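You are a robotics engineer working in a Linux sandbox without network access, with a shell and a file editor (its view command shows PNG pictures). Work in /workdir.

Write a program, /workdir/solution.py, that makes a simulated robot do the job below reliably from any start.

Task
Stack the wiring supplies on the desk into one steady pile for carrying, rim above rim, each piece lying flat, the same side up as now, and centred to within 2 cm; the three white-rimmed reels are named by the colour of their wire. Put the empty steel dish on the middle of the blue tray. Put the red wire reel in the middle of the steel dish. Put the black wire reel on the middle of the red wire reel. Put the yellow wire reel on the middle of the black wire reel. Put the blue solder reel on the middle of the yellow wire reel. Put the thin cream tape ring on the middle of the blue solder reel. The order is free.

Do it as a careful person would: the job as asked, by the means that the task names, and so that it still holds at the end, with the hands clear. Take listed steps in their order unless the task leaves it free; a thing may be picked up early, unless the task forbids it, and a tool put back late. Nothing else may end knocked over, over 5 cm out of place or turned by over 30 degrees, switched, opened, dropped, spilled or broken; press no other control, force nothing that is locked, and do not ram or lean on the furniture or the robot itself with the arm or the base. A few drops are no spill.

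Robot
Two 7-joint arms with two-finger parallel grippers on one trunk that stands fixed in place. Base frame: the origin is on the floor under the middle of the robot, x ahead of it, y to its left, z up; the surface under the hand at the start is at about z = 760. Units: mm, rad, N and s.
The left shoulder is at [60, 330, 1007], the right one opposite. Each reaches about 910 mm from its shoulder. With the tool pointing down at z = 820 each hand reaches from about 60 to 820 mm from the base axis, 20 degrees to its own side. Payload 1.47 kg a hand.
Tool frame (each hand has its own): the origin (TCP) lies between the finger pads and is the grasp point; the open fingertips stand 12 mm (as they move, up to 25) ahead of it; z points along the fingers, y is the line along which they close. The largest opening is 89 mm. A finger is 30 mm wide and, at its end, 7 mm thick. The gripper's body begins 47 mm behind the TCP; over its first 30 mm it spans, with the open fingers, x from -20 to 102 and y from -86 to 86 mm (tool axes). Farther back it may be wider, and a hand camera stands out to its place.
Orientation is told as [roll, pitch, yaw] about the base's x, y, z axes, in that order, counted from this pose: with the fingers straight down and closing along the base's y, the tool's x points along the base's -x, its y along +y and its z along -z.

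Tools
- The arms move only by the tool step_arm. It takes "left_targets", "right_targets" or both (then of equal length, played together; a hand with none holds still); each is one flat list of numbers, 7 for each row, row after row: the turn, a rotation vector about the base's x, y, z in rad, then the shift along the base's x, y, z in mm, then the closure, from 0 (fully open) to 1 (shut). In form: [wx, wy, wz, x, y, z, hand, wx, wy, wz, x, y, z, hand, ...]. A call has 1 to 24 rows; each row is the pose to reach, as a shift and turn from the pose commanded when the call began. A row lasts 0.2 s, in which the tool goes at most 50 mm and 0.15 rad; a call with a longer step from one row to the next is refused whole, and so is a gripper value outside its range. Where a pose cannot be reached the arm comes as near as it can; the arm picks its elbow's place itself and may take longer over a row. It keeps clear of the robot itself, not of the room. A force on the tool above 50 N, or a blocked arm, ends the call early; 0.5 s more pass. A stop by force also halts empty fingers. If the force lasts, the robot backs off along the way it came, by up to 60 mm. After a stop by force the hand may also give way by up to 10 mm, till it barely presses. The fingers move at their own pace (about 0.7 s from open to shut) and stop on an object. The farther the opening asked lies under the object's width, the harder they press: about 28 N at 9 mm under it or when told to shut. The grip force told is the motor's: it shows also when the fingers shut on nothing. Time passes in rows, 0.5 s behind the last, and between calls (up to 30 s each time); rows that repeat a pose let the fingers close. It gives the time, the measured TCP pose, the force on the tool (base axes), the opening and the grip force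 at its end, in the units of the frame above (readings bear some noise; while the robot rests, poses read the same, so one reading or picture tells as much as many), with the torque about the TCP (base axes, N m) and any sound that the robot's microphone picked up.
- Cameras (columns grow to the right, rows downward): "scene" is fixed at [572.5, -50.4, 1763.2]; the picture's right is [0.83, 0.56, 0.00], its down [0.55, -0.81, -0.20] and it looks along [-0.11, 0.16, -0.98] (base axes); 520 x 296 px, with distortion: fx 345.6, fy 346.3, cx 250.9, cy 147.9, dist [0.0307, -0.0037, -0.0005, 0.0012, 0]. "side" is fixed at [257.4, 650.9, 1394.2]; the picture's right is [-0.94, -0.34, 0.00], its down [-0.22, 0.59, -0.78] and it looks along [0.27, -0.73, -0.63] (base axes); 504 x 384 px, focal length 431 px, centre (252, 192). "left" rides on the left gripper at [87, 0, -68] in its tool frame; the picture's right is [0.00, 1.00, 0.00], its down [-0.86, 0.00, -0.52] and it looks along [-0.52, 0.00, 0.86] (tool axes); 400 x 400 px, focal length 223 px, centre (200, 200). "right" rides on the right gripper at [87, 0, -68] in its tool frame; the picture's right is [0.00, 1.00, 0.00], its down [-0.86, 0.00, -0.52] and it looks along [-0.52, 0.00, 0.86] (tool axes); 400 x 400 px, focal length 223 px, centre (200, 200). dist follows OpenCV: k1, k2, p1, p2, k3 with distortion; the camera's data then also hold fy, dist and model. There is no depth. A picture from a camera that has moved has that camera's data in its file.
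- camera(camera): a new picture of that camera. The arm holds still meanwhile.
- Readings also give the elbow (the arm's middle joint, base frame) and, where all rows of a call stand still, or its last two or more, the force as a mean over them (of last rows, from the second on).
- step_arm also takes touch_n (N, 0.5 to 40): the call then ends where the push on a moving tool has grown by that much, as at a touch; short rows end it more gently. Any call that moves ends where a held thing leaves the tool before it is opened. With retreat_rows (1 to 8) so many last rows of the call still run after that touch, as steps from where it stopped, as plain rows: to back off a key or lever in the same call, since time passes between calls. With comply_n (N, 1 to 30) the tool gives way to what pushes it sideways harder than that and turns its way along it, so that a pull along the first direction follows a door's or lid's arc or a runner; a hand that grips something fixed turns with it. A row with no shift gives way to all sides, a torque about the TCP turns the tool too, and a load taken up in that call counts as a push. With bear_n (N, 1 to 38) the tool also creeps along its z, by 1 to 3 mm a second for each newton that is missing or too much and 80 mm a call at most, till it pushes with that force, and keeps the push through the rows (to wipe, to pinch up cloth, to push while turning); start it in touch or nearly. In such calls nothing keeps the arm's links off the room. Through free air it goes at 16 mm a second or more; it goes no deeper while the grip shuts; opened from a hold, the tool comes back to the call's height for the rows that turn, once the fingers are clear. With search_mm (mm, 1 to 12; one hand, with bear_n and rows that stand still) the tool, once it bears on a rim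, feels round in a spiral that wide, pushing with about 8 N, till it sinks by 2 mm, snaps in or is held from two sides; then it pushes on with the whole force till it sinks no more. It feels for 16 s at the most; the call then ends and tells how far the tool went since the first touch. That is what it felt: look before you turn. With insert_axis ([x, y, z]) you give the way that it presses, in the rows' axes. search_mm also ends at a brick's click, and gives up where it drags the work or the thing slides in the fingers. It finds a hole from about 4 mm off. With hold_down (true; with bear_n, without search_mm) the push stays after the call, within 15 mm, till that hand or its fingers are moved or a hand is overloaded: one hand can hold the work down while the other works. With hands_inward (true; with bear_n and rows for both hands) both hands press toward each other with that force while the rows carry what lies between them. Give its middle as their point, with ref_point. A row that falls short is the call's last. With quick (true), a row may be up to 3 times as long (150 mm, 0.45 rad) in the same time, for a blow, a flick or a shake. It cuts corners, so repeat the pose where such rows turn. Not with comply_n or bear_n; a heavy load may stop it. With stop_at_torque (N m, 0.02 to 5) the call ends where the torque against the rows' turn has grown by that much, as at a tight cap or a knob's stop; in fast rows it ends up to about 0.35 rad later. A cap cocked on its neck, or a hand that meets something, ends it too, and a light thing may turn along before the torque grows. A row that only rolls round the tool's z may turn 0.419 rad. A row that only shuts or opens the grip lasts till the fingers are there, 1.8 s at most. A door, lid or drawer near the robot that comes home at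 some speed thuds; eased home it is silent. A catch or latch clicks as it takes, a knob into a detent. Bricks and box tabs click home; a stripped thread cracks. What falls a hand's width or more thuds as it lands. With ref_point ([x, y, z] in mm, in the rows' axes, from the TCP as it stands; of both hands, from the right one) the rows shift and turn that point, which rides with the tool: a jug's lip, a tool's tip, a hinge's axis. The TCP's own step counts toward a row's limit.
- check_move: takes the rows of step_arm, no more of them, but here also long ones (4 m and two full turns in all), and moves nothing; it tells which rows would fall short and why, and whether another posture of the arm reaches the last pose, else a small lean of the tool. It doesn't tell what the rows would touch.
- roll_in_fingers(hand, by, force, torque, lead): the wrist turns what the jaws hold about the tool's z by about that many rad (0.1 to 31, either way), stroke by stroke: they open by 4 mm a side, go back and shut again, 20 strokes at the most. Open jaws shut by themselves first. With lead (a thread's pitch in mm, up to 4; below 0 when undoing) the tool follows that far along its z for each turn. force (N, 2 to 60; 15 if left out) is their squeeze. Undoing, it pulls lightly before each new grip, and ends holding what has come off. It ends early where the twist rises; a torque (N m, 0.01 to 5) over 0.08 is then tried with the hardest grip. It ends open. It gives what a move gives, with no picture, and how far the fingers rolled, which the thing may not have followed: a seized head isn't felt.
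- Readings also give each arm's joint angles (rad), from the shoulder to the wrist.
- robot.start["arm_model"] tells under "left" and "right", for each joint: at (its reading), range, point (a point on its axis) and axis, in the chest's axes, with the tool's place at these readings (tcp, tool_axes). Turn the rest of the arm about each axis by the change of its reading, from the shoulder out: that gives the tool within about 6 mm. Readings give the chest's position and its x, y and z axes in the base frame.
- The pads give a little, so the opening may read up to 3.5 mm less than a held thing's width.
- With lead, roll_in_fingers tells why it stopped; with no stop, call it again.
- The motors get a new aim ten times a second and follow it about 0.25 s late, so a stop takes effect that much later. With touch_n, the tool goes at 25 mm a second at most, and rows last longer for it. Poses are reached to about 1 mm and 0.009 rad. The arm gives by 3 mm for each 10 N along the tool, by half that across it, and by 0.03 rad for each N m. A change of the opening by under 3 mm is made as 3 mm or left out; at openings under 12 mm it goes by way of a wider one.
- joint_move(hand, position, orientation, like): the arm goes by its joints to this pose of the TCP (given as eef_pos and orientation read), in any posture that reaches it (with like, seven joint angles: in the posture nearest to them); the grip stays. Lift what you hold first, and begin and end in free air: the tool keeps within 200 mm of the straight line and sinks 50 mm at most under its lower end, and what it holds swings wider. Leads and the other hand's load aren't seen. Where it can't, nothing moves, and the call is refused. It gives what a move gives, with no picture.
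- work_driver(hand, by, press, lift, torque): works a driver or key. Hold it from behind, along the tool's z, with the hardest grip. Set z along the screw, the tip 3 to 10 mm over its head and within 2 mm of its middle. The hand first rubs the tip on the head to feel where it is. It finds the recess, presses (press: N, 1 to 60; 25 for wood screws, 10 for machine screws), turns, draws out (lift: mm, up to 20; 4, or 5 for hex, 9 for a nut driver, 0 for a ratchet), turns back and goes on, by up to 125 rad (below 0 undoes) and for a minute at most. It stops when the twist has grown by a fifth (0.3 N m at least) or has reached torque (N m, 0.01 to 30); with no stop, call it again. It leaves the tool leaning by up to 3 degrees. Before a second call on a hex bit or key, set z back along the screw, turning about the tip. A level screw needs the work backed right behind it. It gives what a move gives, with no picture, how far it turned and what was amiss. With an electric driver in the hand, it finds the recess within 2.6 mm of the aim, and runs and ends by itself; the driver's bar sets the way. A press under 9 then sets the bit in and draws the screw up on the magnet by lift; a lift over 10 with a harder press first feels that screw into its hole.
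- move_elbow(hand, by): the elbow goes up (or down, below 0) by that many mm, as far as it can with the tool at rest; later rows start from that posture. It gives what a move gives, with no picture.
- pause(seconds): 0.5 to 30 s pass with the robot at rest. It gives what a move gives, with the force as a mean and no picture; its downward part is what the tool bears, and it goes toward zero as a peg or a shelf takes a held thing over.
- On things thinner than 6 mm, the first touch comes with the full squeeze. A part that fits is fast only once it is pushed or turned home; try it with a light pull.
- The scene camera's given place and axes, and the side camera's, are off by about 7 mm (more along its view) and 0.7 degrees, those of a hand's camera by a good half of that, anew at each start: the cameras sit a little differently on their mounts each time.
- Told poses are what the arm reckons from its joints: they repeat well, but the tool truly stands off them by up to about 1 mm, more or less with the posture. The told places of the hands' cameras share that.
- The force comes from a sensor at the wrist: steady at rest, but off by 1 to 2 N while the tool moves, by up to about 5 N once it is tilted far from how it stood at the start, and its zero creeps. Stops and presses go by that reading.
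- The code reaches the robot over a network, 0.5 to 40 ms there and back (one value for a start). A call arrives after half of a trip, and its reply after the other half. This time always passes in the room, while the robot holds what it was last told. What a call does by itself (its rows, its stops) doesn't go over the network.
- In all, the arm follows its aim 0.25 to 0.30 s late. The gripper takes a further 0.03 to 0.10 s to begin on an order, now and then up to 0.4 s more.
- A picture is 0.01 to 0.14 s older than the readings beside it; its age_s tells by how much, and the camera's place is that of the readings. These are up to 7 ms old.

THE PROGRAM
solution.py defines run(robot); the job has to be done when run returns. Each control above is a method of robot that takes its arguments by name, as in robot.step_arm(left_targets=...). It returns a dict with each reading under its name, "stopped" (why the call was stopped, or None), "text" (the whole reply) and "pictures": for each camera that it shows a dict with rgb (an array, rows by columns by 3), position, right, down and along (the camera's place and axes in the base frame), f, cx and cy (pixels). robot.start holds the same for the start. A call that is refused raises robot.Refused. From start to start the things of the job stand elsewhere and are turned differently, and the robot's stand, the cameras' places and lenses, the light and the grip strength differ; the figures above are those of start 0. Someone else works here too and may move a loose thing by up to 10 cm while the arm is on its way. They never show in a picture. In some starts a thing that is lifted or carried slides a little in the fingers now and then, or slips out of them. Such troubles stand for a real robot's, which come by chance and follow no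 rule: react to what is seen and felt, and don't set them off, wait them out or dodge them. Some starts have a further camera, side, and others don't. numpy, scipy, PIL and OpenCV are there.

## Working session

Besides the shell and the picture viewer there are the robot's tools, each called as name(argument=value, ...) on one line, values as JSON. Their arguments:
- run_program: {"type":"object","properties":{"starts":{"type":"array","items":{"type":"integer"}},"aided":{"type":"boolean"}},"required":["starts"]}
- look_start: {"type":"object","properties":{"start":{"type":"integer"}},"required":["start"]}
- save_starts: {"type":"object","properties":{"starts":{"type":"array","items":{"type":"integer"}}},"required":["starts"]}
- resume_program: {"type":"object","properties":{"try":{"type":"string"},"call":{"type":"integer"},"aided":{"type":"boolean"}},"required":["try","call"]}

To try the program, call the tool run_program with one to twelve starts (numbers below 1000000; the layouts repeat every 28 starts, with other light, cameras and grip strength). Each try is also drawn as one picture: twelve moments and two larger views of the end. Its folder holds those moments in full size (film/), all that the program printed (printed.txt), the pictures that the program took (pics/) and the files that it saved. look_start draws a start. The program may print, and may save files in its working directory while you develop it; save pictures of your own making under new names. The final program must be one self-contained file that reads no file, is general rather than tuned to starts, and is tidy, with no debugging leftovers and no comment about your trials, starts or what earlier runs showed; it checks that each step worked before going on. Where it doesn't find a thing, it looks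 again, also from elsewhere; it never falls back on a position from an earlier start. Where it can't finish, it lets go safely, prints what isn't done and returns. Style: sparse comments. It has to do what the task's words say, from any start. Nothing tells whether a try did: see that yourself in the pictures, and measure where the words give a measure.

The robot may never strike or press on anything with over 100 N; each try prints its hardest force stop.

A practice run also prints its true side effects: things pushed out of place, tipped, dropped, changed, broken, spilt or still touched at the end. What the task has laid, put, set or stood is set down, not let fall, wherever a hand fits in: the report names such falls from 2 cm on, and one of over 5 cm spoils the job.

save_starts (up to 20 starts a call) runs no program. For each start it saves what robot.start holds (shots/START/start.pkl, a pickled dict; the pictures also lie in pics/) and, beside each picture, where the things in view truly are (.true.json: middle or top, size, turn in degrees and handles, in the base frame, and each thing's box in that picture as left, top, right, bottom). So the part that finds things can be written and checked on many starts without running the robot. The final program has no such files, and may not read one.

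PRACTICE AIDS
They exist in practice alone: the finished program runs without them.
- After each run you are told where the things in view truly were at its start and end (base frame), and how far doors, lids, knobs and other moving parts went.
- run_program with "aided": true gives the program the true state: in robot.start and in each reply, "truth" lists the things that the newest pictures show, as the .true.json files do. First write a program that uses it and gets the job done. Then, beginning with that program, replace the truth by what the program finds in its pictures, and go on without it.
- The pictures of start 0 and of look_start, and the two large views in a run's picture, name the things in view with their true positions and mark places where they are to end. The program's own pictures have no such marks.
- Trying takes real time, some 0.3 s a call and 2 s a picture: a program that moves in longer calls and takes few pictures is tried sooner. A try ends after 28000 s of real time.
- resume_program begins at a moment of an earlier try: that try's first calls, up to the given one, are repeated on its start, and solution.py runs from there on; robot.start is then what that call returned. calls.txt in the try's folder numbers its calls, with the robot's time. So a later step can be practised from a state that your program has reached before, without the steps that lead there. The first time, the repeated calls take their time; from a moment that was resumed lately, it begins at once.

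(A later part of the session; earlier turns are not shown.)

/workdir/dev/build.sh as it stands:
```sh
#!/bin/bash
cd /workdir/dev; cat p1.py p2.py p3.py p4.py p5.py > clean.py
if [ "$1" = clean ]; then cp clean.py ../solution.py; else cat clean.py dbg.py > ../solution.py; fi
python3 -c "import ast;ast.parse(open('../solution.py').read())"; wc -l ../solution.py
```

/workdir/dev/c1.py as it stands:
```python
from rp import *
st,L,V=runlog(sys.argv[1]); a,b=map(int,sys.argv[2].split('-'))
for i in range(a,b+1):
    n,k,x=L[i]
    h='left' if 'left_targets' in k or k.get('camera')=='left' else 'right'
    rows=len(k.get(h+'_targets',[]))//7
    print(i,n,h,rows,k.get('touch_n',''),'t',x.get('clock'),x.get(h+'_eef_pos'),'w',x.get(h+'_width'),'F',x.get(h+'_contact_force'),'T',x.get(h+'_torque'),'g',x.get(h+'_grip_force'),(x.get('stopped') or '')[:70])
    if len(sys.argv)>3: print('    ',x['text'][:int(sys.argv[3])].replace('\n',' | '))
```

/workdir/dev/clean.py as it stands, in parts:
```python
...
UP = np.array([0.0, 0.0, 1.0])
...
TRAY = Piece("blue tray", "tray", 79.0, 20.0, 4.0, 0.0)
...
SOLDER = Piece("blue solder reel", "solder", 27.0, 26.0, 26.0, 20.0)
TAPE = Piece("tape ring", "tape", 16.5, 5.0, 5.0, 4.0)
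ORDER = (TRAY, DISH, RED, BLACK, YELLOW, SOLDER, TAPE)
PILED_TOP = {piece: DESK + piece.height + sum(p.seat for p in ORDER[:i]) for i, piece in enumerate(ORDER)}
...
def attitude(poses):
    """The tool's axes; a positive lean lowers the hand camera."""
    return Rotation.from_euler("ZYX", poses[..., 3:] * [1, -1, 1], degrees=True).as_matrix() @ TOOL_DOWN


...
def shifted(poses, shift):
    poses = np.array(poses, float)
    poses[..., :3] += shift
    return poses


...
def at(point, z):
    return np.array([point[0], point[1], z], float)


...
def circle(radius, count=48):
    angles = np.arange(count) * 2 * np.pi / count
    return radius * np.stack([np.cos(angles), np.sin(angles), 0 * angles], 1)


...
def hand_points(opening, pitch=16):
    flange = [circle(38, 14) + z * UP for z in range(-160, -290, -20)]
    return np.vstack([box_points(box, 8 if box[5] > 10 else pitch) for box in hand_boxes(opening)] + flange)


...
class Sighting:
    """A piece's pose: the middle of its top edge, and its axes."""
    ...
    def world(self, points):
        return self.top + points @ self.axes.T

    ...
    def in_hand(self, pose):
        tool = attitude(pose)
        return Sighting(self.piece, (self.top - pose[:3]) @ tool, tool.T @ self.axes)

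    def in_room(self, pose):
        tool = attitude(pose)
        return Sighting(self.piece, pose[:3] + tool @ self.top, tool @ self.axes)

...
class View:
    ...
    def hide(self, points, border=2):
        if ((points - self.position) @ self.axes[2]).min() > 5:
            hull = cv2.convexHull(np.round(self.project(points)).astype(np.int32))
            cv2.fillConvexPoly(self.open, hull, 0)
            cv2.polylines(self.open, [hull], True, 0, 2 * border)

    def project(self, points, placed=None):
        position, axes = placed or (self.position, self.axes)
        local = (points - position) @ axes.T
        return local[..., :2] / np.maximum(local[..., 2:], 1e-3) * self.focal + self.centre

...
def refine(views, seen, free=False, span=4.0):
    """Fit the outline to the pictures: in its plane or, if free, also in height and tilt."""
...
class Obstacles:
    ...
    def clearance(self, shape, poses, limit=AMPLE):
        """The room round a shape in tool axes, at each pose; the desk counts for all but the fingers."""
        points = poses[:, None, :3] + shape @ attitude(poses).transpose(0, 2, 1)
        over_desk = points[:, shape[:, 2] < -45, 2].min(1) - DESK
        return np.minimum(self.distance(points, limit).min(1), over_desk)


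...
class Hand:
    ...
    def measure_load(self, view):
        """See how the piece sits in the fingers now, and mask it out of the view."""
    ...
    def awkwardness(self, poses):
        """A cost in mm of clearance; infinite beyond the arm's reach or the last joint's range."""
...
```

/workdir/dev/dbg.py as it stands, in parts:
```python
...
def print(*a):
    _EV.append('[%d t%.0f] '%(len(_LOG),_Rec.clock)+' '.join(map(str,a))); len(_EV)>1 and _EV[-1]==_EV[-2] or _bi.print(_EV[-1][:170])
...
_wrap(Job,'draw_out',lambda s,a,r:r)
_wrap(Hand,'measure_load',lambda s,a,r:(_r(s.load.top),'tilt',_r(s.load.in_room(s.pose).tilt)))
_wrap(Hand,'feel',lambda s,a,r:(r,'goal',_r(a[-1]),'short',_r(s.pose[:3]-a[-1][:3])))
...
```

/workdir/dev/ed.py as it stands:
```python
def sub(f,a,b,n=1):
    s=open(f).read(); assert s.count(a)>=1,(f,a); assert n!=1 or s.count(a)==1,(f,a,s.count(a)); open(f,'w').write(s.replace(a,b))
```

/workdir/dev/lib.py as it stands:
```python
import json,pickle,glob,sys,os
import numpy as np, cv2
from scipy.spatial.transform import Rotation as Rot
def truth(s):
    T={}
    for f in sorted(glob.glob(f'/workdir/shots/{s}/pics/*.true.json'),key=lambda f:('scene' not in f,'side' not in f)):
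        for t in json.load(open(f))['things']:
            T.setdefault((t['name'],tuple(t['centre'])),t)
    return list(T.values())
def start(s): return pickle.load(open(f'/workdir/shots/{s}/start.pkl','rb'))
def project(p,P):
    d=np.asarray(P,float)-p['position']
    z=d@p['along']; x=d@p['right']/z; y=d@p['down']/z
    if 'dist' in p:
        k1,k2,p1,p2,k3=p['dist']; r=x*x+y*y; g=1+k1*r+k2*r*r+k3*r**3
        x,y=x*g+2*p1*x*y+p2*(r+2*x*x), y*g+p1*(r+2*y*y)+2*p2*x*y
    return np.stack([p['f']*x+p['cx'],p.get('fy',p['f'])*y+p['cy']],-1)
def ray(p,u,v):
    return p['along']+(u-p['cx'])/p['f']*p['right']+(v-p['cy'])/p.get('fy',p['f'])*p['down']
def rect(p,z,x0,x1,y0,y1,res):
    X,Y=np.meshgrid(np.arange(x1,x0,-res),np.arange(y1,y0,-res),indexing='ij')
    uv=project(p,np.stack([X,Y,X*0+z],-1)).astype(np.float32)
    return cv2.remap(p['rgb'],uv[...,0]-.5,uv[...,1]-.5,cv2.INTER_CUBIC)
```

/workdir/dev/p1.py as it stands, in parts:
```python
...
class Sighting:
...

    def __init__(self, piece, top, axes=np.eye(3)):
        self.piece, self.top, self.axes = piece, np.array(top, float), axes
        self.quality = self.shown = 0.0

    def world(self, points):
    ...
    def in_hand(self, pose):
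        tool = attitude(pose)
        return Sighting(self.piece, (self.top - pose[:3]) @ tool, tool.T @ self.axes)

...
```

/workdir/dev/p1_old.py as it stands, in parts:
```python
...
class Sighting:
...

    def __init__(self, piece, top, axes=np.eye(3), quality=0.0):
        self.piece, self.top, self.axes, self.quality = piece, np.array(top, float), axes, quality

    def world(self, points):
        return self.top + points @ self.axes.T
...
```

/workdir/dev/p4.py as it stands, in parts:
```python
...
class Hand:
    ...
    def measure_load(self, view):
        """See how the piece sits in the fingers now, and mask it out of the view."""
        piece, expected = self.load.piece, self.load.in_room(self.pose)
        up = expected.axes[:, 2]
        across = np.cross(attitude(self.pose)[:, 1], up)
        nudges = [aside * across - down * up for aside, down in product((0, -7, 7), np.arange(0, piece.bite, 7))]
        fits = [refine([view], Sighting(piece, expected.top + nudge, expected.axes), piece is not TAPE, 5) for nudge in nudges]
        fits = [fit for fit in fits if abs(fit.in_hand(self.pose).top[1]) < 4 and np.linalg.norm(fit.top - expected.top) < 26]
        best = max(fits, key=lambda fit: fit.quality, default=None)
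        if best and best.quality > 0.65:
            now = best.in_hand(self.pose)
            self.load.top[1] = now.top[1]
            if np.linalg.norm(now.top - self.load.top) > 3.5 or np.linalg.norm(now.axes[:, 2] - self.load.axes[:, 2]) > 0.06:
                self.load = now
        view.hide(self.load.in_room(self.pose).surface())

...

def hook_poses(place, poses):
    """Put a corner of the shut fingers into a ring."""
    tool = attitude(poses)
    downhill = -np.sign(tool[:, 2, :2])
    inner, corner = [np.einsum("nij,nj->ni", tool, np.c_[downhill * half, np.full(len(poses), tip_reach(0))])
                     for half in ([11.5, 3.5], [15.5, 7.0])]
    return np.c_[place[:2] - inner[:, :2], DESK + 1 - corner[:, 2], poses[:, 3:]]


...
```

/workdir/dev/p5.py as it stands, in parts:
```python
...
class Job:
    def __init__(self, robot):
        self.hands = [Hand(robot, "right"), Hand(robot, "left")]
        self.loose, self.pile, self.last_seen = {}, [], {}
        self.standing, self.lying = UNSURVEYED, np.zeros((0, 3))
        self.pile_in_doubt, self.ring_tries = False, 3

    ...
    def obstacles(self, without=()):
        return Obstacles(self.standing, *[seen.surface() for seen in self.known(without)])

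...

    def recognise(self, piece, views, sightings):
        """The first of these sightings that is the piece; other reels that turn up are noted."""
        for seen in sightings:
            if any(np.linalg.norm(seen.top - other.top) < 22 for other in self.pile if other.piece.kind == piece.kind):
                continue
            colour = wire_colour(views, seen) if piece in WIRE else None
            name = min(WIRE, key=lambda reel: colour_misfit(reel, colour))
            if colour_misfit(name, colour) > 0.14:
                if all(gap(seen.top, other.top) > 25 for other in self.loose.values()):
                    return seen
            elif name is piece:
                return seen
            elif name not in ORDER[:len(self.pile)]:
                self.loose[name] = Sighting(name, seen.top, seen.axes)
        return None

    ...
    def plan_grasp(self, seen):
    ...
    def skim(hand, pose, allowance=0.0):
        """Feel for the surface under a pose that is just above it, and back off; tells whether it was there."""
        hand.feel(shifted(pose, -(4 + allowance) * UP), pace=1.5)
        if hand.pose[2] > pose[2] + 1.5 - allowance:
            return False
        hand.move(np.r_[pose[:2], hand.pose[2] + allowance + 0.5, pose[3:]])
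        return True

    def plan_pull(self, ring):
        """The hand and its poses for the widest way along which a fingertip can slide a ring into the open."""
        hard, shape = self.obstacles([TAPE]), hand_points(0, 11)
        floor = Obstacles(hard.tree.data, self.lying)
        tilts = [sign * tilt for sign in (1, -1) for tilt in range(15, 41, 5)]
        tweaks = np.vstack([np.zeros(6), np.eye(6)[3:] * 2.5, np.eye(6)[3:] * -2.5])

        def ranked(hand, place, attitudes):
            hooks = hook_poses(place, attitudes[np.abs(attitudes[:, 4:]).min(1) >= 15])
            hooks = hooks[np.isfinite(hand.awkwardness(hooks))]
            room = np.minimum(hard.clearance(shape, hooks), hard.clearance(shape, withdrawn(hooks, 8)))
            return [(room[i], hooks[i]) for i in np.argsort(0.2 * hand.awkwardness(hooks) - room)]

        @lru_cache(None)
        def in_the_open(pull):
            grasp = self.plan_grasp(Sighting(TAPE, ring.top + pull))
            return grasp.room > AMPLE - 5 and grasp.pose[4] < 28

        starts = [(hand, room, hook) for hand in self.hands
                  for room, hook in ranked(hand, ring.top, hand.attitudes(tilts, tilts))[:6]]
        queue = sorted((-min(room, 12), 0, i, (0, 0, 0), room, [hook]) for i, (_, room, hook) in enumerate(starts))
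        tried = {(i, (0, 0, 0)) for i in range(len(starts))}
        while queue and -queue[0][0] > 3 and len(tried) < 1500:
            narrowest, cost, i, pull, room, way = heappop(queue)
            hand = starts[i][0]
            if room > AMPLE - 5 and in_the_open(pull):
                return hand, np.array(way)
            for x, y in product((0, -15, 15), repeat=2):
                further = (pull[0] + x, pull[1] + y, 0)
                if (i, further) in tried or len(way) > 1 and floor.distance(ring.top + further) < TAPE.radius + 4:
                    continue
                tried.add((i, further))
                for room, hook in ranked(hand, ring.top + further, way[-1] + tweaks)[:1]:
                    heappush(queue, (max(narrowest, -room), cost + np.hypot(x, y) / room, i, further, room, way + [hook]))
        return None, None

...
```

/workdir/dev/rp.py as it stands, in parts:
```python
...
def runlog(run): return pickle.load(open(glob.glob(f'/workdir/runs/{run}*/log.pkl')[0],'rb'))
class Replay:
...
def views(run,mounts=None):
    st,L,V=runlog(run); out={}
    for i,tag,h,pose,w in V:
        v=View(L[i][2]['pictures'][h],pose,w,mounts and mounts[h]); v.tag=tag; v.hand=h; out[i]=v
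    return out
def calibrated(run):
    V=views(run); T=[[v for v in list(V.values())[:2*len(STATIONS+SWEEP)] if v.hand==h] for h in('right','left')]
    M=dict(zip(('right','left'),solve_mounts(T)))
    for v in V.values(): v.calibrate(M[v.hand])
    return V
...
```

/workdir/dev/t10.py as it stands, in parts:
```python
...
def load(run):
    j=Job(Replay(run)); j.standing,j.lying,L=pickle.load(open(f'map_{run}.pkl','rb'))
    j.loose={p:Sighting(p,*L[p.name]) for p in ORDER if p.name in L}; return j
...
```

```bash
cd /workdir/dev; for r in 142-145 162-165 179-182 194-197; do python3 c1.py 012_start29 $r | cut -c1-150; done; cat > c4.py <<'E'
from rp import *
V=calibrated('012_start39'); v=V[240]
pose=v.pose; load=Sighting(SOLDER,[338.4,32.4,786]).in_hand(np.array([343.5,38,788.6,-130,-2,0])); load.top[1]=0; print(load.top)
expected=load.in_room(pose); up=expected.axes[:,2]; across=np.cross(attitude(pose)[:,1],up)
im=cv2.resize(v.rgb.clip(0,255).astype(np.uint8),None,fx=3,fy=3,interpolation=cv2.INTER_CUBIC)
for a,d in product((0,-7,7),(0,7,14)):
    f=refine([v],Sighting(SOLDER,expected.top+a*across-d*up,expected.axes),True,5); print(a,d,f.in_hand(pose).top,'%.1f %.2f %.2f'%(f.tilt,f.quality,f.shown))
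for p in v.project(expected.world(circle(27,40))): cv2.circle(im,tuple((p*3+1).astype(int)),2,(255,0,0),-1)
W=calibrated('012_start29'); k=[i for i in W if 145<i<156]
cv2.imwrite('o.png',np.hstack([im[550:950,400:800]]+[W[i].rgb.clip(0,255).astype(np.uint8) for i in k[:2]])[:,:,::-1])
E
python3 c4.py
```

```text
142 step_arm left 4 3.0 t 307.6 [833.4, 277.1, 788.4] w 0.0 F [0.0, -0.1, 0.7] T [0.03, -0.02, 0.01] g 22.1 stopped in row 4 (left hand): the force on
143 step_arm left 3  t 308.7 [832.3, 277.6, 788.6] w 0.0 F [0.2, 0.0, -0.2] T [0.01, 0.0, -0.01] g 22.9 
144 step_arm left 24 6.0 t 310.4 [832.5, 263.9, 788.6] w 0.0 F [-0.4, 0.0, 0.5] T [0.0, -0.04, 0.0] g 22.9 stopped in row 5 (left hand): the force on 
145 step_arm left 24  t 315.7 [830.2, 162.5, 797.3] w 0.0 F [0.6, -0.3, 0.0] T [0.05, 0.07, -0.02] g 22.4 
162 step_arm left 4 3.0 t 392.8 [833.1, 267.1, 788.4] w 0.0 F [1.1, 0.5, 2.5] T [0.07, -0.04, -0.02] g 23.0 
163 step_arm left 3  t 393.9 [833.2, 266.1, 788.5] w 0.0 F [0.0, 0.6, 2.2] T [0.03, -0.03, -0.02] g 22.9 
164 step_arm left 24 6.0 t 395.1 [832.5, 258.2, 788.8] w 0.0 F [-0.4, -1.5, 2.0] T [-0.03, -0.11, 0.01] g 22.3 stopped in row 3 (left hand): the force
165 step_arm left 24  t 400.6 [816.3, 159.7, 796.0] w 0.0 F [0.4, -0.3, 0.0] T [0.06, 0.03, -0.01] g 22.8 
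179 step_arm left 4 3.0 t 468.4 [833.3, 259.4, 788.6] w 0.0 F [0.1, -0.3, 0.3] T [0.02, -0.08, 0.01] g 22.9 stopped in row 4 (left hand): the force on
180 step_arm left 3  t 469.5 [833.2, 259.5, 788.6] w 0.0 F [-0.1, -0.1, 0.0] T [0.03, -0.04, 0.01] g 22.6 
181 step_arm left 24 6.0 t 471.8 [832.5, 230.8, 789.3] w 0.0 F [0.0, -0.7, -0.3] T [0.06, -0.05, 0.02] g 22.9 stopped in row 9 (left hand): the force 
182 step_arm left 24  t 477.1 [828.2, 128.2, 797.5] w 0.0 F [0.1, 0.1, 0.1] T [0.01, -0.01, -0.02] g 22.7 
194 step_arm left 5 3.0 t 528.1 [835.6, 241.6, 788.0] w 0.0 F [0.0, 0.3, 1.0] T [-0.01, -0.07, -0.04] g 23.0 stopped in row 5 (left hand): the force o
195 step_arm left 3  t 529.3 [834.1, 241.6, 788.2] w 0.0 F [-0.4, 0.5, 0.6] T [-0.03, -0.06, -0.04] g 22.6 
196 step_arm left 24 6.0 t 534.6 [826.3, 131.6, 787.4] w 0.0 F [-0.1, 0.3, 0.2] T [-0.03, -0.03, -0.05] g 23.4 
197 step_arm left 13 6.0 t 537.8 [789.7, 92.4, 787.6] w 0.0 F [0.3, 0.4, 0.0] T [-0.03, 0.02, -0.03] g 23.3 
[-7.7  0.   2.3]
0 0 [ 3.5 -1.9 -6.7] 5.0 0.82 0.54
0 7 [-1.8  1.   1.8] 10.9 0.64 0.58
0 14 [-2.3 -0.9 15.4] 19.5 0.74 0.69
-7 0 [-0.3  1.6  0.1] 11.6 0.61 0.57
-7 7 [-2.1 -1.  15.1] 19.0 0.75 0.71
-7 14 [-1.9 -1.1 14.9] 18.5 0.75 0.71
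7 0 [ 2.1 -2.1 -5.6] 4.2 0.79 0.54
7 7 [-1.3  3.  -0.7] 13.2 0.65 0.64
7 14 [-8.  -1.2  7.7] 8.5 0.62 0.62
```

View /workdir/dev/o.png

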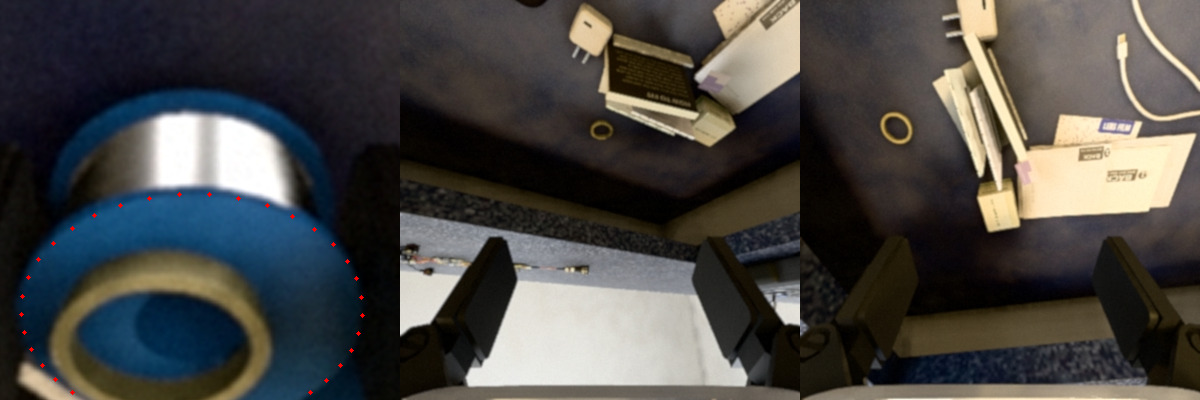

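```bash
cd /workdir/dev; cat > e3.py <<'E'
from ed import sub
s=open('p4.py').read()
a=s.index('        up = expected.axes[:, 2]'); b=s.index('        view.hide(self.load.in_room')
s=s[:a]+'''        up = expected.axes[:, 2]
        across = np.cross(attitude(self.pose)[:, 1], up)
        fits = [refine([view], Sighting(piece, expected.top + aside * across - down * up, expected.axes), span=5)
                for aside, down in product((0, -7, 7), np.arange(0, piece.bite - 1, 3))]
        fits = [fit.in_hand(self.pose) for fit in fits if fit.quality > 0.65] 
        best = max(fits, key=lambda fit: fit.quality - 0.01 * np.linalg.norm(fit.top - self.load.top), default=None)
        if best and abs(best.top[1]) < 4:
            self.load.top[1] = best.top[1]
            if np.linalg.norm(best.top - self.load.top) > 3.5:
                self.load = best
'''.replace('0.65] \n','0.65]\n')+s[b:]
open('p4.py','w').write(s)
sub('p1.py','''    def __init__(self, piece, top, axes=np.eye(3)):
        self.piece, self.top, self.axes = piece, np.array(top, float), axes
        self.quality = self.shown = 0.0
''','''    def __init__(self, piece, top, axes=np.eye(3), quality=0.0):
        self.piece, self.top, self.axes = piece, np.array(top, float), axes
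        self.quality, self.shown = quality, 0.0
''')
sub('p1.py','tool.T @ self.axes)','tool.T @ self.axes, self.quality)')
sub('p4.py','''def hook_poses(place, poses):''','''def corner_heading(poses):
    """The level direction in which the lowest corner of the fingers points."""
    tool = attitude(poses)
    heading = np.einsum("...ij,...j->...i", tool[..., :2, :2], -np.sign(tool[..., 2, :2]))
    return heading / np.linalg.norm(heading, axis=-1, keepdims=True)


def hook_poses(place, poses):''')
sub('p5.py','''        starts = [(hand, room, hook) for hand in self.hands
                  for room, hook in ranked(hand, ring.top, hand.attitudes(tilts, tilts))[:6]]
''','''        starts = []
        for hand, heading in product(self.hands, circle(1.0, 12)):
            attitudes = hand.attitudes(tilts, tilts)
            attitudes = attitudes[corner_heading(attitudes) @ heading[:2] > np.cos(np.pi / 12)]
            starts += [(hand, room, hook) for room, hook in ranked(hand, ring.top, attitudes)[:2]]
''')
sub('p5.py','''                further = (pull[0] + x, pull[1] + y, 0)
''','''                further = (pull[0] + x, pull[1] + y, 0)
                # The low corner has to lead, or the fingertip would ride up on the ring.
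                if corner_heading(way[-1]) @ [x, y] <= 0.5 * np.hypot(x, y):
                    continue
''')
sub('p5.py','-(4 + allowance)','-(5.5 + allowance)')
E
python3 e3.py; ./build.sh; cat t9.py t10.py t18.py
```

```text
1293 ../solution.py
from rp import *
for run in sys.argv[1:]:
    j,r=replay(run,steps=1)
    pickle.dump((j.standing,j.lying,{p.name:(s.top,s.axes) for p,s in j.loose.items()}),open(f'map_{run}.pkl','wb'))
    print(run,j.loose[TAPE].top)
    im=plot(j.standing,j.lying,j.loose.values(),2.)[:900,:1100]
    cv2.imwrite(f'o_{run}.png',im)
from rp import *
def load(run):
    j=Job(Replay(run)); j.standing,j.lying,L=pickle.load(open(f'map_{run}.pkl','rb'))
    j.loose={p:Sighting(p,*L[p.name]) for p in ORDER if p.name in L}; return j
if __name__=='__main__':
  for run in sys.argv[1:]:
    j=load(run); ring=j.loose[TAPE]; hard=j.obstacles([TAPE]); h=j.hands[1]
    S=j.standing; m=(abs(S[:,1]-ring.top[1])<60)&(S[:,2]>880); print(run,ring.top,'edge x pct',np.percentile(S[m,0],[0,1,3,10]))
    for z in range(880,950,10):
        k=m&(abs(S[:,2]-z)<5); print(z,k.sum(),S[k,0].min() if k.any() else None,end='; ')
    print()
    P=hook_poses(ring,h.attitudes(range(-45,46,5),range(-45,46,5),5)); P=P[np.isfinite(h.awkwardness(P))]
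    sh=hand_points(0); t=time.time()
    c=np.concatenate([hard.clearance(sh,P[i:i+200]) for i in range(0,len(P),200)]); print(len(P),time.time()-t)
    for i in np.argsort(-c)[:10]:
        W=P[i,:3]+sh@attitude(P[i]).T; d,k=hard.tree.query(W)
        hi=hard.tree.data[k][:,2]>875
        print(P[i],round(c[i],1),'stretch %.0f'%h.stretch(P[i]),'counter %.1f'%d[hi].min(),sh[hi][d[hi].argmin()],'low %.1f'%d[~hi].min(),sh[~hi][d[~hi].argmin()])
from t10 import *
for run in sys.argv[1:]:
    j=load(run); ring=j.loose[TAPE]; tray=j.loose.pop(TRAY); j.pile=[tray]+[Sighting(p,at(tray.top,PILED_TOP[p])) for p in ORDER[1:6]]; j.loose={TAPE:ring}
    t=time.time(); h,way=j.plan_pull(ring); print(run,'pull %.1f'%(time.time()-t),way[-1]-way[0])
    O,F=j.obstacles(),j.floor(); h.pose=np.array([280,290,1080,20,0,0.]); h.opening=0
    def rt(g):
        t=time.time(); w=h.route(g,O,F); print('  ',h.pose,'->',g,None if w is None else w[:,:3].ravel(),'%.1f'%(time.time()-t)); h.pose=g
    rt(withdrawn(way[-1],8)); ring=j.loose[TAPE]=Sighting(TAPE,at(ring.top+way[-1,:3]-way[0,:3],765))
    g=shifted(j.plan_grasp(ring).pose,24*UP); h.opening=49
    h.pose=np.array([740,320,1000,310,30,0.]); rt(g)
    h.pose=np.array([740,320,1000,310,30,0.]); rt(np.r_[360,240,1040,g[3:]]); rt(g)
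```

```bash
cd /workdir/dev; python3 t9.py 012_start29 012_start39 011_start53 011_start18 012_start5 2>&1 | tail -5; cat > t19.py <<'E'
from t10 import *
for run in sys.argv[1:]:
    j=load(run); ring=j.loose[TAPE]; tray=j.loose.pop(TRAY); j.pile=[tray]+[Sighting(p,at(tray.top,PILED_TOP[p])) for p in ORDER[1:5]]; j.loose={TAPE:ring,SOLDER:j.loose[SOLDER]}
    g=j.plan_grasp(ring); t=time.time(); h,way=j.plan_pull(ring)
    print(run,ring.top,'grasp room %.1f'%g.room,'pull %.1fs'%(time.time()-t),None if h is None else (h.name,way[0,3:],way[-1]-way[0],'room %.1f'%j.obstacles([TAPE]).clearance(hand_points(0,11),way).min()))
E
python3 t19.py 009_start29 012_start29 009_start53 011_start53 009_start39 012_start39 011_start18 012_start5
cat > t20.py <<'E'
from rp import *
# in-hand fits, replayed
for run in sys.argv[1:]:
    V=calibrated(run); st,L,_=runlog(run); ev=open(f'/workdir/runs/{run}/events.txt').read().split('\n'); h=Job(Replay(run)).hands[0]; piece=None
    for e in ev:
        if ' pick (' in e and '[(' in e:
            piece=next(p for p in ORDER if p.name in e); pose=np.array(eval(e[e.index('('):e.rindex(')')+1])[1][0][1]); h.load=Sighting(piece,top).in_hand(shifted(pose,-8*UP)); h.load.top[1]=0; print('\n',piece.name[:6],h.load.top,end=' ')
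        if 'recognise' in e and 'None' not in e: top=eval(e[e.index('('):e.rindex(')')+1])[2][0]
        if 'measure_load' in e:
            v=V[int(e[1:e.index(' ')])-1]; h.pose=v.pose; h.measure_load(v); print(h.load.top,end=' ')
E
python3 t20.py 012_start39 011_start29 011_start53
```

```text
Shell command timed out.
Tool interaction exceeded 880.0 seconds.
```

```bash

```

```text
(no output)
```

```bash
cd /workdir/dev; uptime; ps aux --sort=-%cpu | head -5 | cut -c1-150; ls -la map_*; ls t19.py t20.py; free -g | head -2
```

```text
 10:13:29 up  4:09,  0 users,  load average: 2.98, 3.24, 2.05
USER       PID %CPU %MEM    VSZ   RSS TTY      STAT START   TIME COMMAND
root        51  3.7  0.0      0     0 ?        S    06:04   9:27 [kswapd0]
root         1  0.3  0.3  67392 13088 ?        S<Ll 06:04   0:48 /process_api --firecracker-init --addr 0.0.0.0:2024 --max-ws-buffer-size 32768 --bloc
root      4058  0.1  0.0      0     0 ?        I    09:52   0:02 [kworker/0:2-virtio_vsock]
-rw-r--r-- 1 agent agent 880251 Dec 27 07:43 map_009_start29.pkl
-rw-r--r-- 1 agent agent 914082 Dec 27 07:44 map_009_start39.pkl
-rw-r--r-- 1 agent agent 904218 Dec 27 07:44 map_009_start48.pkl
-rw-r--r-- 1 agent agent 849339 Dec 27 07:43 map_009_start53.pkl
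-rw-r--r-- 1 agent agent 976683 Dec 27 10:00 map_011_start18.pkl
-rw-r--r-- 1 agent agent 857067 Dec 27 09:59 map_011_start53.pkl
-rw-r--r-- 1 agent agent 900867 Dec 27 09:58 map_012_start29.pkl
-rw-r--r-- 1 agent agent 941274 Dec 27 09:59 map_012_start39.pkl
-rw-r--r-- 1 agent agent 752547 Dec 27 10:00 map_012_start5.pkl
t19.py
t20.py
               total        used        free      shared  buff/cache   available
Mem:               3           0           3           0           0           3
```

```bash
cd /workdir/dev; timeout 400 python3 t19.py 009_start29 012_start29 009_start53 011_start53 009_start39 012_start39 011_start18 012_start5; sed -i 's/for i,tag,h,pose,w in V:/for i,tag,h,pose,w in V[:110]:/' rp.py;  timeout 100 python3 t20.py 012_start39 011_start53
```

```text
009_start29 [837.8 282.1 765. ] grasp room 0.6 pull 10.4s None
012_start29 [837.9 281.9 765. ] grasp room 0.5 pull 12.0s ('left', array([100.,  15., -20.]), array([ -45.3, -194. ,   -0.1,  -10. ,    0. ,   -2.5]), 'room 3.2')
009_start53 [845.8 191.  765. ] grasp room 0.8 pull 16.1s ('left', array([ 90.,  20., -25.]), array([ -63.2, -162.9,   -1.3,    2.5,   -5. ,   -7.5]), 'room 3.5')
011_start53 [845.7 190.8 765. ] grasp room 0.7 pull 12.2s None
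009_start39 [829.7 251.8 765. ] grasp room 5.7 pull 14.6s ('left', array([100.,  30., -25.]), array([-30.6, -86.3,  -0.4,  -2.5,  -7.5,   0. ]), 'room 15.8')
012_start39 [829.8 251.7 765. ] grasp room 5.8 pull 12.9s ('left', array([ 90.,  30., -20.]), array([-30. , -73.8,  -0.1,   0. ,  -2.5,   0. ]), 'room 13.6')
011_start18 [839.2   5.9 765. ] grasp room 8.5 pull 4.9s ('right', array([-60.,  15.,  40.]), array([-56.9,   2.3,   1.4,   0. ,   0. , -10. ]), 'room 22.9')
012_start5 [599.1 208.3 765. ] grasp room 23.8 pull 23.3s ('right', array([-170.,  -35.,   15.]), array([0., 0., 0., 0., 0., 0.]), 'room 25.0')

 steel  [-0.2  0.   1.4] [-0.2 -0.3  1.4] [-0.8 -0.3 10.4] [-0.8 -0.2 10.4] 
 red wi [-0.1  0.  10.9] [-0.1 -0.5 10.9] [-0.1 -0.4 10.9] [-0.1 -0.7 10.9] 
 black  [ 0.2  0.  -4.4] [ 0.2  0.  -4.4] [ 0.2  0.  -4.4] [ 0.2  0.3 -4.4] 
 yellow [ 0.4  0.  -4.1] [ 0.4  0.1 -4.1] 
 yellow [-0.6  0.  -4.6] [-0.6  0.3 -4.6] [-0.6  0.2 -4.6] [-0.6  0.2 -4.6] 
 tape r [12.1  0.  21.4] [12.1 -0.1 21.4] 
 tape r [-8.  0. 20.] [-8.  0. 20.] [-8.  0. 20.] [-8.  0. 20.] 
 blue s [0.2 0.  2.4] [ 0.2 -0.1  2.4] 
 blue s [-7.4  0.   2.4] [-7.4  0.   2.4] [-7.4  0.   2.4] [-7.4  0.   2.4] 
 steel  [0.9 0.  1.3] [ 0.9 -1.3  1.3] [ 0.9 -1.6  1.3] [ 0.9 -1.5  1.3] 
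 red wi [ 0.3  0.  11.1] [ 0.3 -0.3 11.1] [ 0.3 -0.1 11.1] [ 0.3 -0.4 11.1] 
 black  [ 0.6  0.  -4.6] [ 0.6 -0.3 -4.6] [ 0.6  0.1 -4.6] [ 0.6 -0.4 -4.6] 
 yellow [ 0.2  0.  -4.2] [ 0.2 -0.2 -4.2] [ 0.2 -0.  -4.2] [ 0.2 -0.3 -4.2] 
 blue s [6.4 0.  3.3] [ 6.4 -0.3  3.3] [ 6.4 -0.3  3.3] [ 6.4 -0.3  3.3] 
 tape r [12.  0. 21.] [12.  -1.3 21. ] [12.  -2.1 21. ] [12.  -2.1 21. ] 
```

```bash
cd /workdir/dev; cat > t21.py <<'E'
from t10 import *
ims=[]
for run in sys.argv[1:]:
    j=load(run); ring=j.loose[TAPE]; hard=j.obstacles([TAPE]); h=j.hands[1]; sh=hand_points(0,11); print(run)
    A=np.array([(0,0,0,y,l,r) for y0,sl,sr in((90,1,-1),(270,-1,1)) for y in range(y0-20,y0+21,5) for l in sl*np.arange(10,31,5) for r in sr*np.arange(10,36,2.5)],float)
    for dy in (0,-30,-60,-90,-120):
        P=hook_poses(ring.top+[0,dy,0],A); P=P[np.isfinite(h.awkwardness(P))]
        c=np.concatenate([hard.clearance(sh,P[i:i+200],12) for i in range(0,len(P),200)]); out=''
        for fam in (P[:,3]<180,P[:,3]>180):
            if not fam.any(): continue
            i=np.argmax(c*fam); W=P[i,:3]+sh@attitude(P[i]).T; d,k=hard.tree.query(W); hi=hard.tree.data[k][:,2]>875
            out+=f' | {P[i,3:]} {c[i]:.1f} hi {d[hi].min():.0f} {sh[hi][d[hi].argmin()].round()} lo {d[~hi].min():.0f} {sh[~hi][d[~hi].argmin()].round()}'.replace('. ',' ').replace('  ',' ')
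        print(dy,out)
    S=hard.tree.data; im=np.zeros((560,600,3),np.uint8)
    for lo,hi,col in((-20,20,(255,255,255)),(-80,-20,(0,255,0)),(-140,-80,(255,128,0))):
        for p in S[(S[:,1]-ring.top[1]>lo)&(S[:,1]-ring.top[1]<hi)]: cv2.circle(im,(int((p[0]-650)*2),int((1030-p[2])*2)),0,col)
    P=hook_poses(ring.top,np.array([[0,0,0,90,15,-20.]]))[0]
    for p in P[:3]+sh@attitude(P).T: cv2.circle(im,(int((p[0]-650)*2),int((1030-p[2])*2)),0,(0,0,255))
    ims.append(im)
cv2.imwrite('o.png',np.hstack(ims))
E
timeout 300 python3 t21.py 009_start29 011_start53
```

```text
009_start29
0  | [ 95 10 -20.] 7.4 hi 7 [ -21 -52 -101.] lo 8 [ 31 52 -84.] | [275 -10 20.] 7.4 hi 7 [ 21  52 -101.] lo 8 [-31 -52 -84.]
-30  | [ 95 10 -20.] 5.5 hi 6 [ 10 -52 -110.] lo 5 [ 21 52 -75.] | [275 -10 20.] 5.5 hi 6 [ -10  52 -110.] lo 5 [-21 -52 -75.]
-60  | [ 70 30 -15.] 7.4 hi 9 [ -31 -52 -101.] lo 7 [ -5 52 -65.] | [290 -25 35.] 7.2 hi 28 [ -10  52 -110.] lo 7 [ 31 -52 -75.]
-90  | [ 70 25 -20.] 12.0 hi 15 [-31 -52 -92.] lo 13 [-24 52 -65.] | [255 -25 20.] 12.0 hi 12 [108 18 -72.] lo 13 [ 24 -52 -56.]
-120  | [ 70 10 -25.] 12.0 hi 13 [ -31 -52 -101.] lo 12 [-31 52 -75.] | [250 -10 25.] 12.0 hi 13 [ 31  52 -101.] lo 12 [ 31 -52 -75.]
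011_start53
0  | [ 90  10 -22.5] 5.7 hi 6 [ -31 -52 -101.] lo 6 [ 14 52 -75.] | [270 -10  22.5] 5.7 hi 6 [ 31  52 -101.] lo 6 [-14 -52 -75.]
-30  | [ 70 30 -20.] 11.0 hi 11 [ -31 -52 -101.] lo 11 [ -5 52 -65.] | [255 -30  22.5] 9.0 hi 9 [108 18 -63.] lo 9 [ 14 -52 -65.]
-60  | [ 70 20 -25.] 12.0 hi 12 [-31 -52 -92.] lo 14 [-21 52 -75.] | [255 -25 25.] 12.0 hi 14 [108 18 -72.] lo 19 [ 24 -52 -65.]
-90  | [ 70 10 -30.] 12.0 hi 15 [ -31 -52 -101.] lo 16 [-31 52 -84.] | [250 -10 30.] 12.0 hi 15 [ 31  52 -101.] lo 16 [ 31 -52 -84.]
-120  | [ 70 10 -30.] 12.0 hi 14 [-31 -52 -92.] lo 34 [ -37  49 -110.] | [250 -10 30.] 12.0 hi 14 [ 31 52 -92.] lo 34 [ 37 -49 -110.]
```

View /workdir/dev/o.png

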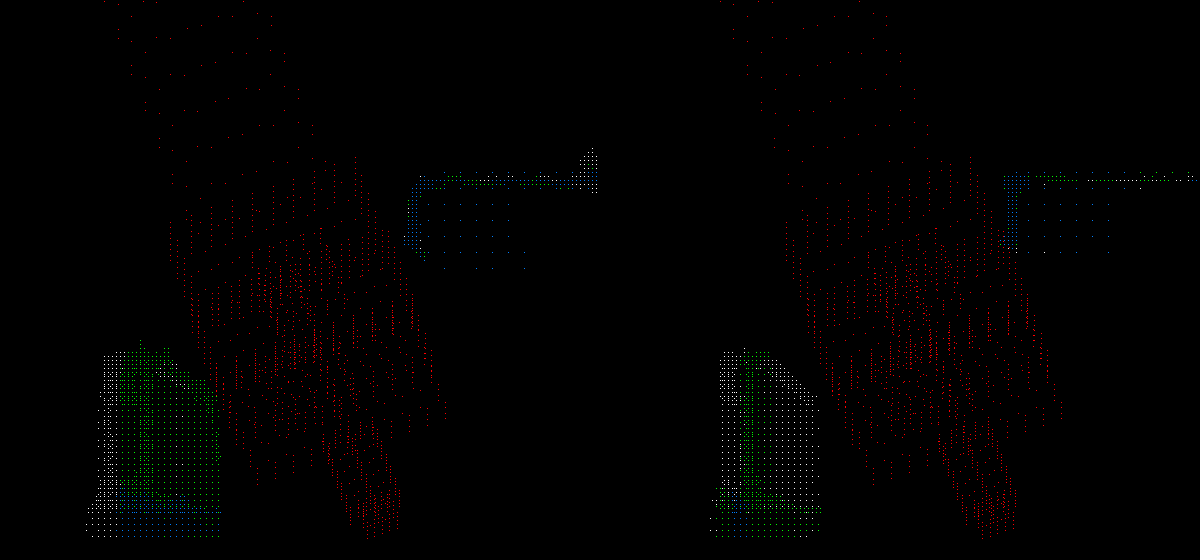

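```bash
cd /workdir/dev; cat > e4.py <<'E'
from ed import sub
sub('p5.py','np.abs(attitudes[:, 4:]).min(1) >= 15]','np.abs(attitudes[:, 4:]).min(1) > 12]')
sub('p5.py','''            starts += [(hand, room, hook) for room, hook in ranked(hand, ring.top, attitudes)[:2]]
''','''            for room, hook in ranked(hand, ring.top, attitudes)[:2]:
                for _ in range(4):
                    room, hook = ranked(hand, ring.top, hook + tweaks)[0]
                starts.append((hand, room, hook))
''')
sub('p5.py','-queue[0][0] > 3 and','-queue[0][0] > 2 and')
sub('p5.py','tweaks = np.vstack([np.zeros(6), np.eye(6)[3:] * 2.5, np.eye(6)[3:] * -2.5])','tweaks = np.array([(0, 0, 0) + angles for angles in product((0, -2.5, 2.5), repeat=3)])')
E
python3 e4.py; ./build.sh; timeout 500 python3 t19.py 009_start29 012_start29 009_start53 011_start53 009_start39 012_start39 011_start18
```

```text
1296 ../solution.py
009_start29 [837.8 282.1 765. ] grasp room 0.6 pull 24.0s ('left', array([275. , -12.5,  20. ]), array([ -45.3, -195.4,    0.3,   -7.5,   -2.5,    2.5]), 'room 5.4')
012_start29 [837.9 281.9 765. ] grasp room 0.5 pull 22.6s ('left', array([277.5, -12.5,  20. ]), array([ -45.3, -195.4,    0.3,   -7.5,   -2.5,    2.5]), 'room 5.0')
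009_start53 [845.8 191.  765. ] grasp room 0.8 pull 35.5s ('left', array([ 90. ,  12.5, -22.5]), array([ -60.5, -166.3,    0.6,   -7.5,    5. ,   -2.5]), 'room 5.1')
011_start53 [845.7 190.8 765. ] grasp room 0.7 pull 32.4s ('left', array([ 90. ,  12.5, -22.5]), array([ -60.7, -166.6,    0.6,   -5. ,    5. ,   -2.5]), 'room 4.7')
009_start39 [829.7 251.8 765. ] grasp room 5.7 pull 30.7s ('left', array([137.5,  12.5, -42.5]), array([-28.2, -72.1,   1.2,  -5. ,   0. ,   7.5]), 'room 13.3')
012_start39 [829.8 251.7 765. ] grasp room 5.8 pull 25.0s ('left', array([137.5,  12.5, -42.5]), array([-28.2, -72.1,   1.2,  -5. ,   0. ,   7.5]), 'room 14.5')
011_start18 [839.2   5.9 765. ] grasp room 8.5 pull 11.5s ('right', array([-50. ,  17.5,  37.5]), array([-54.2,   1. ,   0.4,  10. ,  -5. , -10. ]), 'room 25.0')
```

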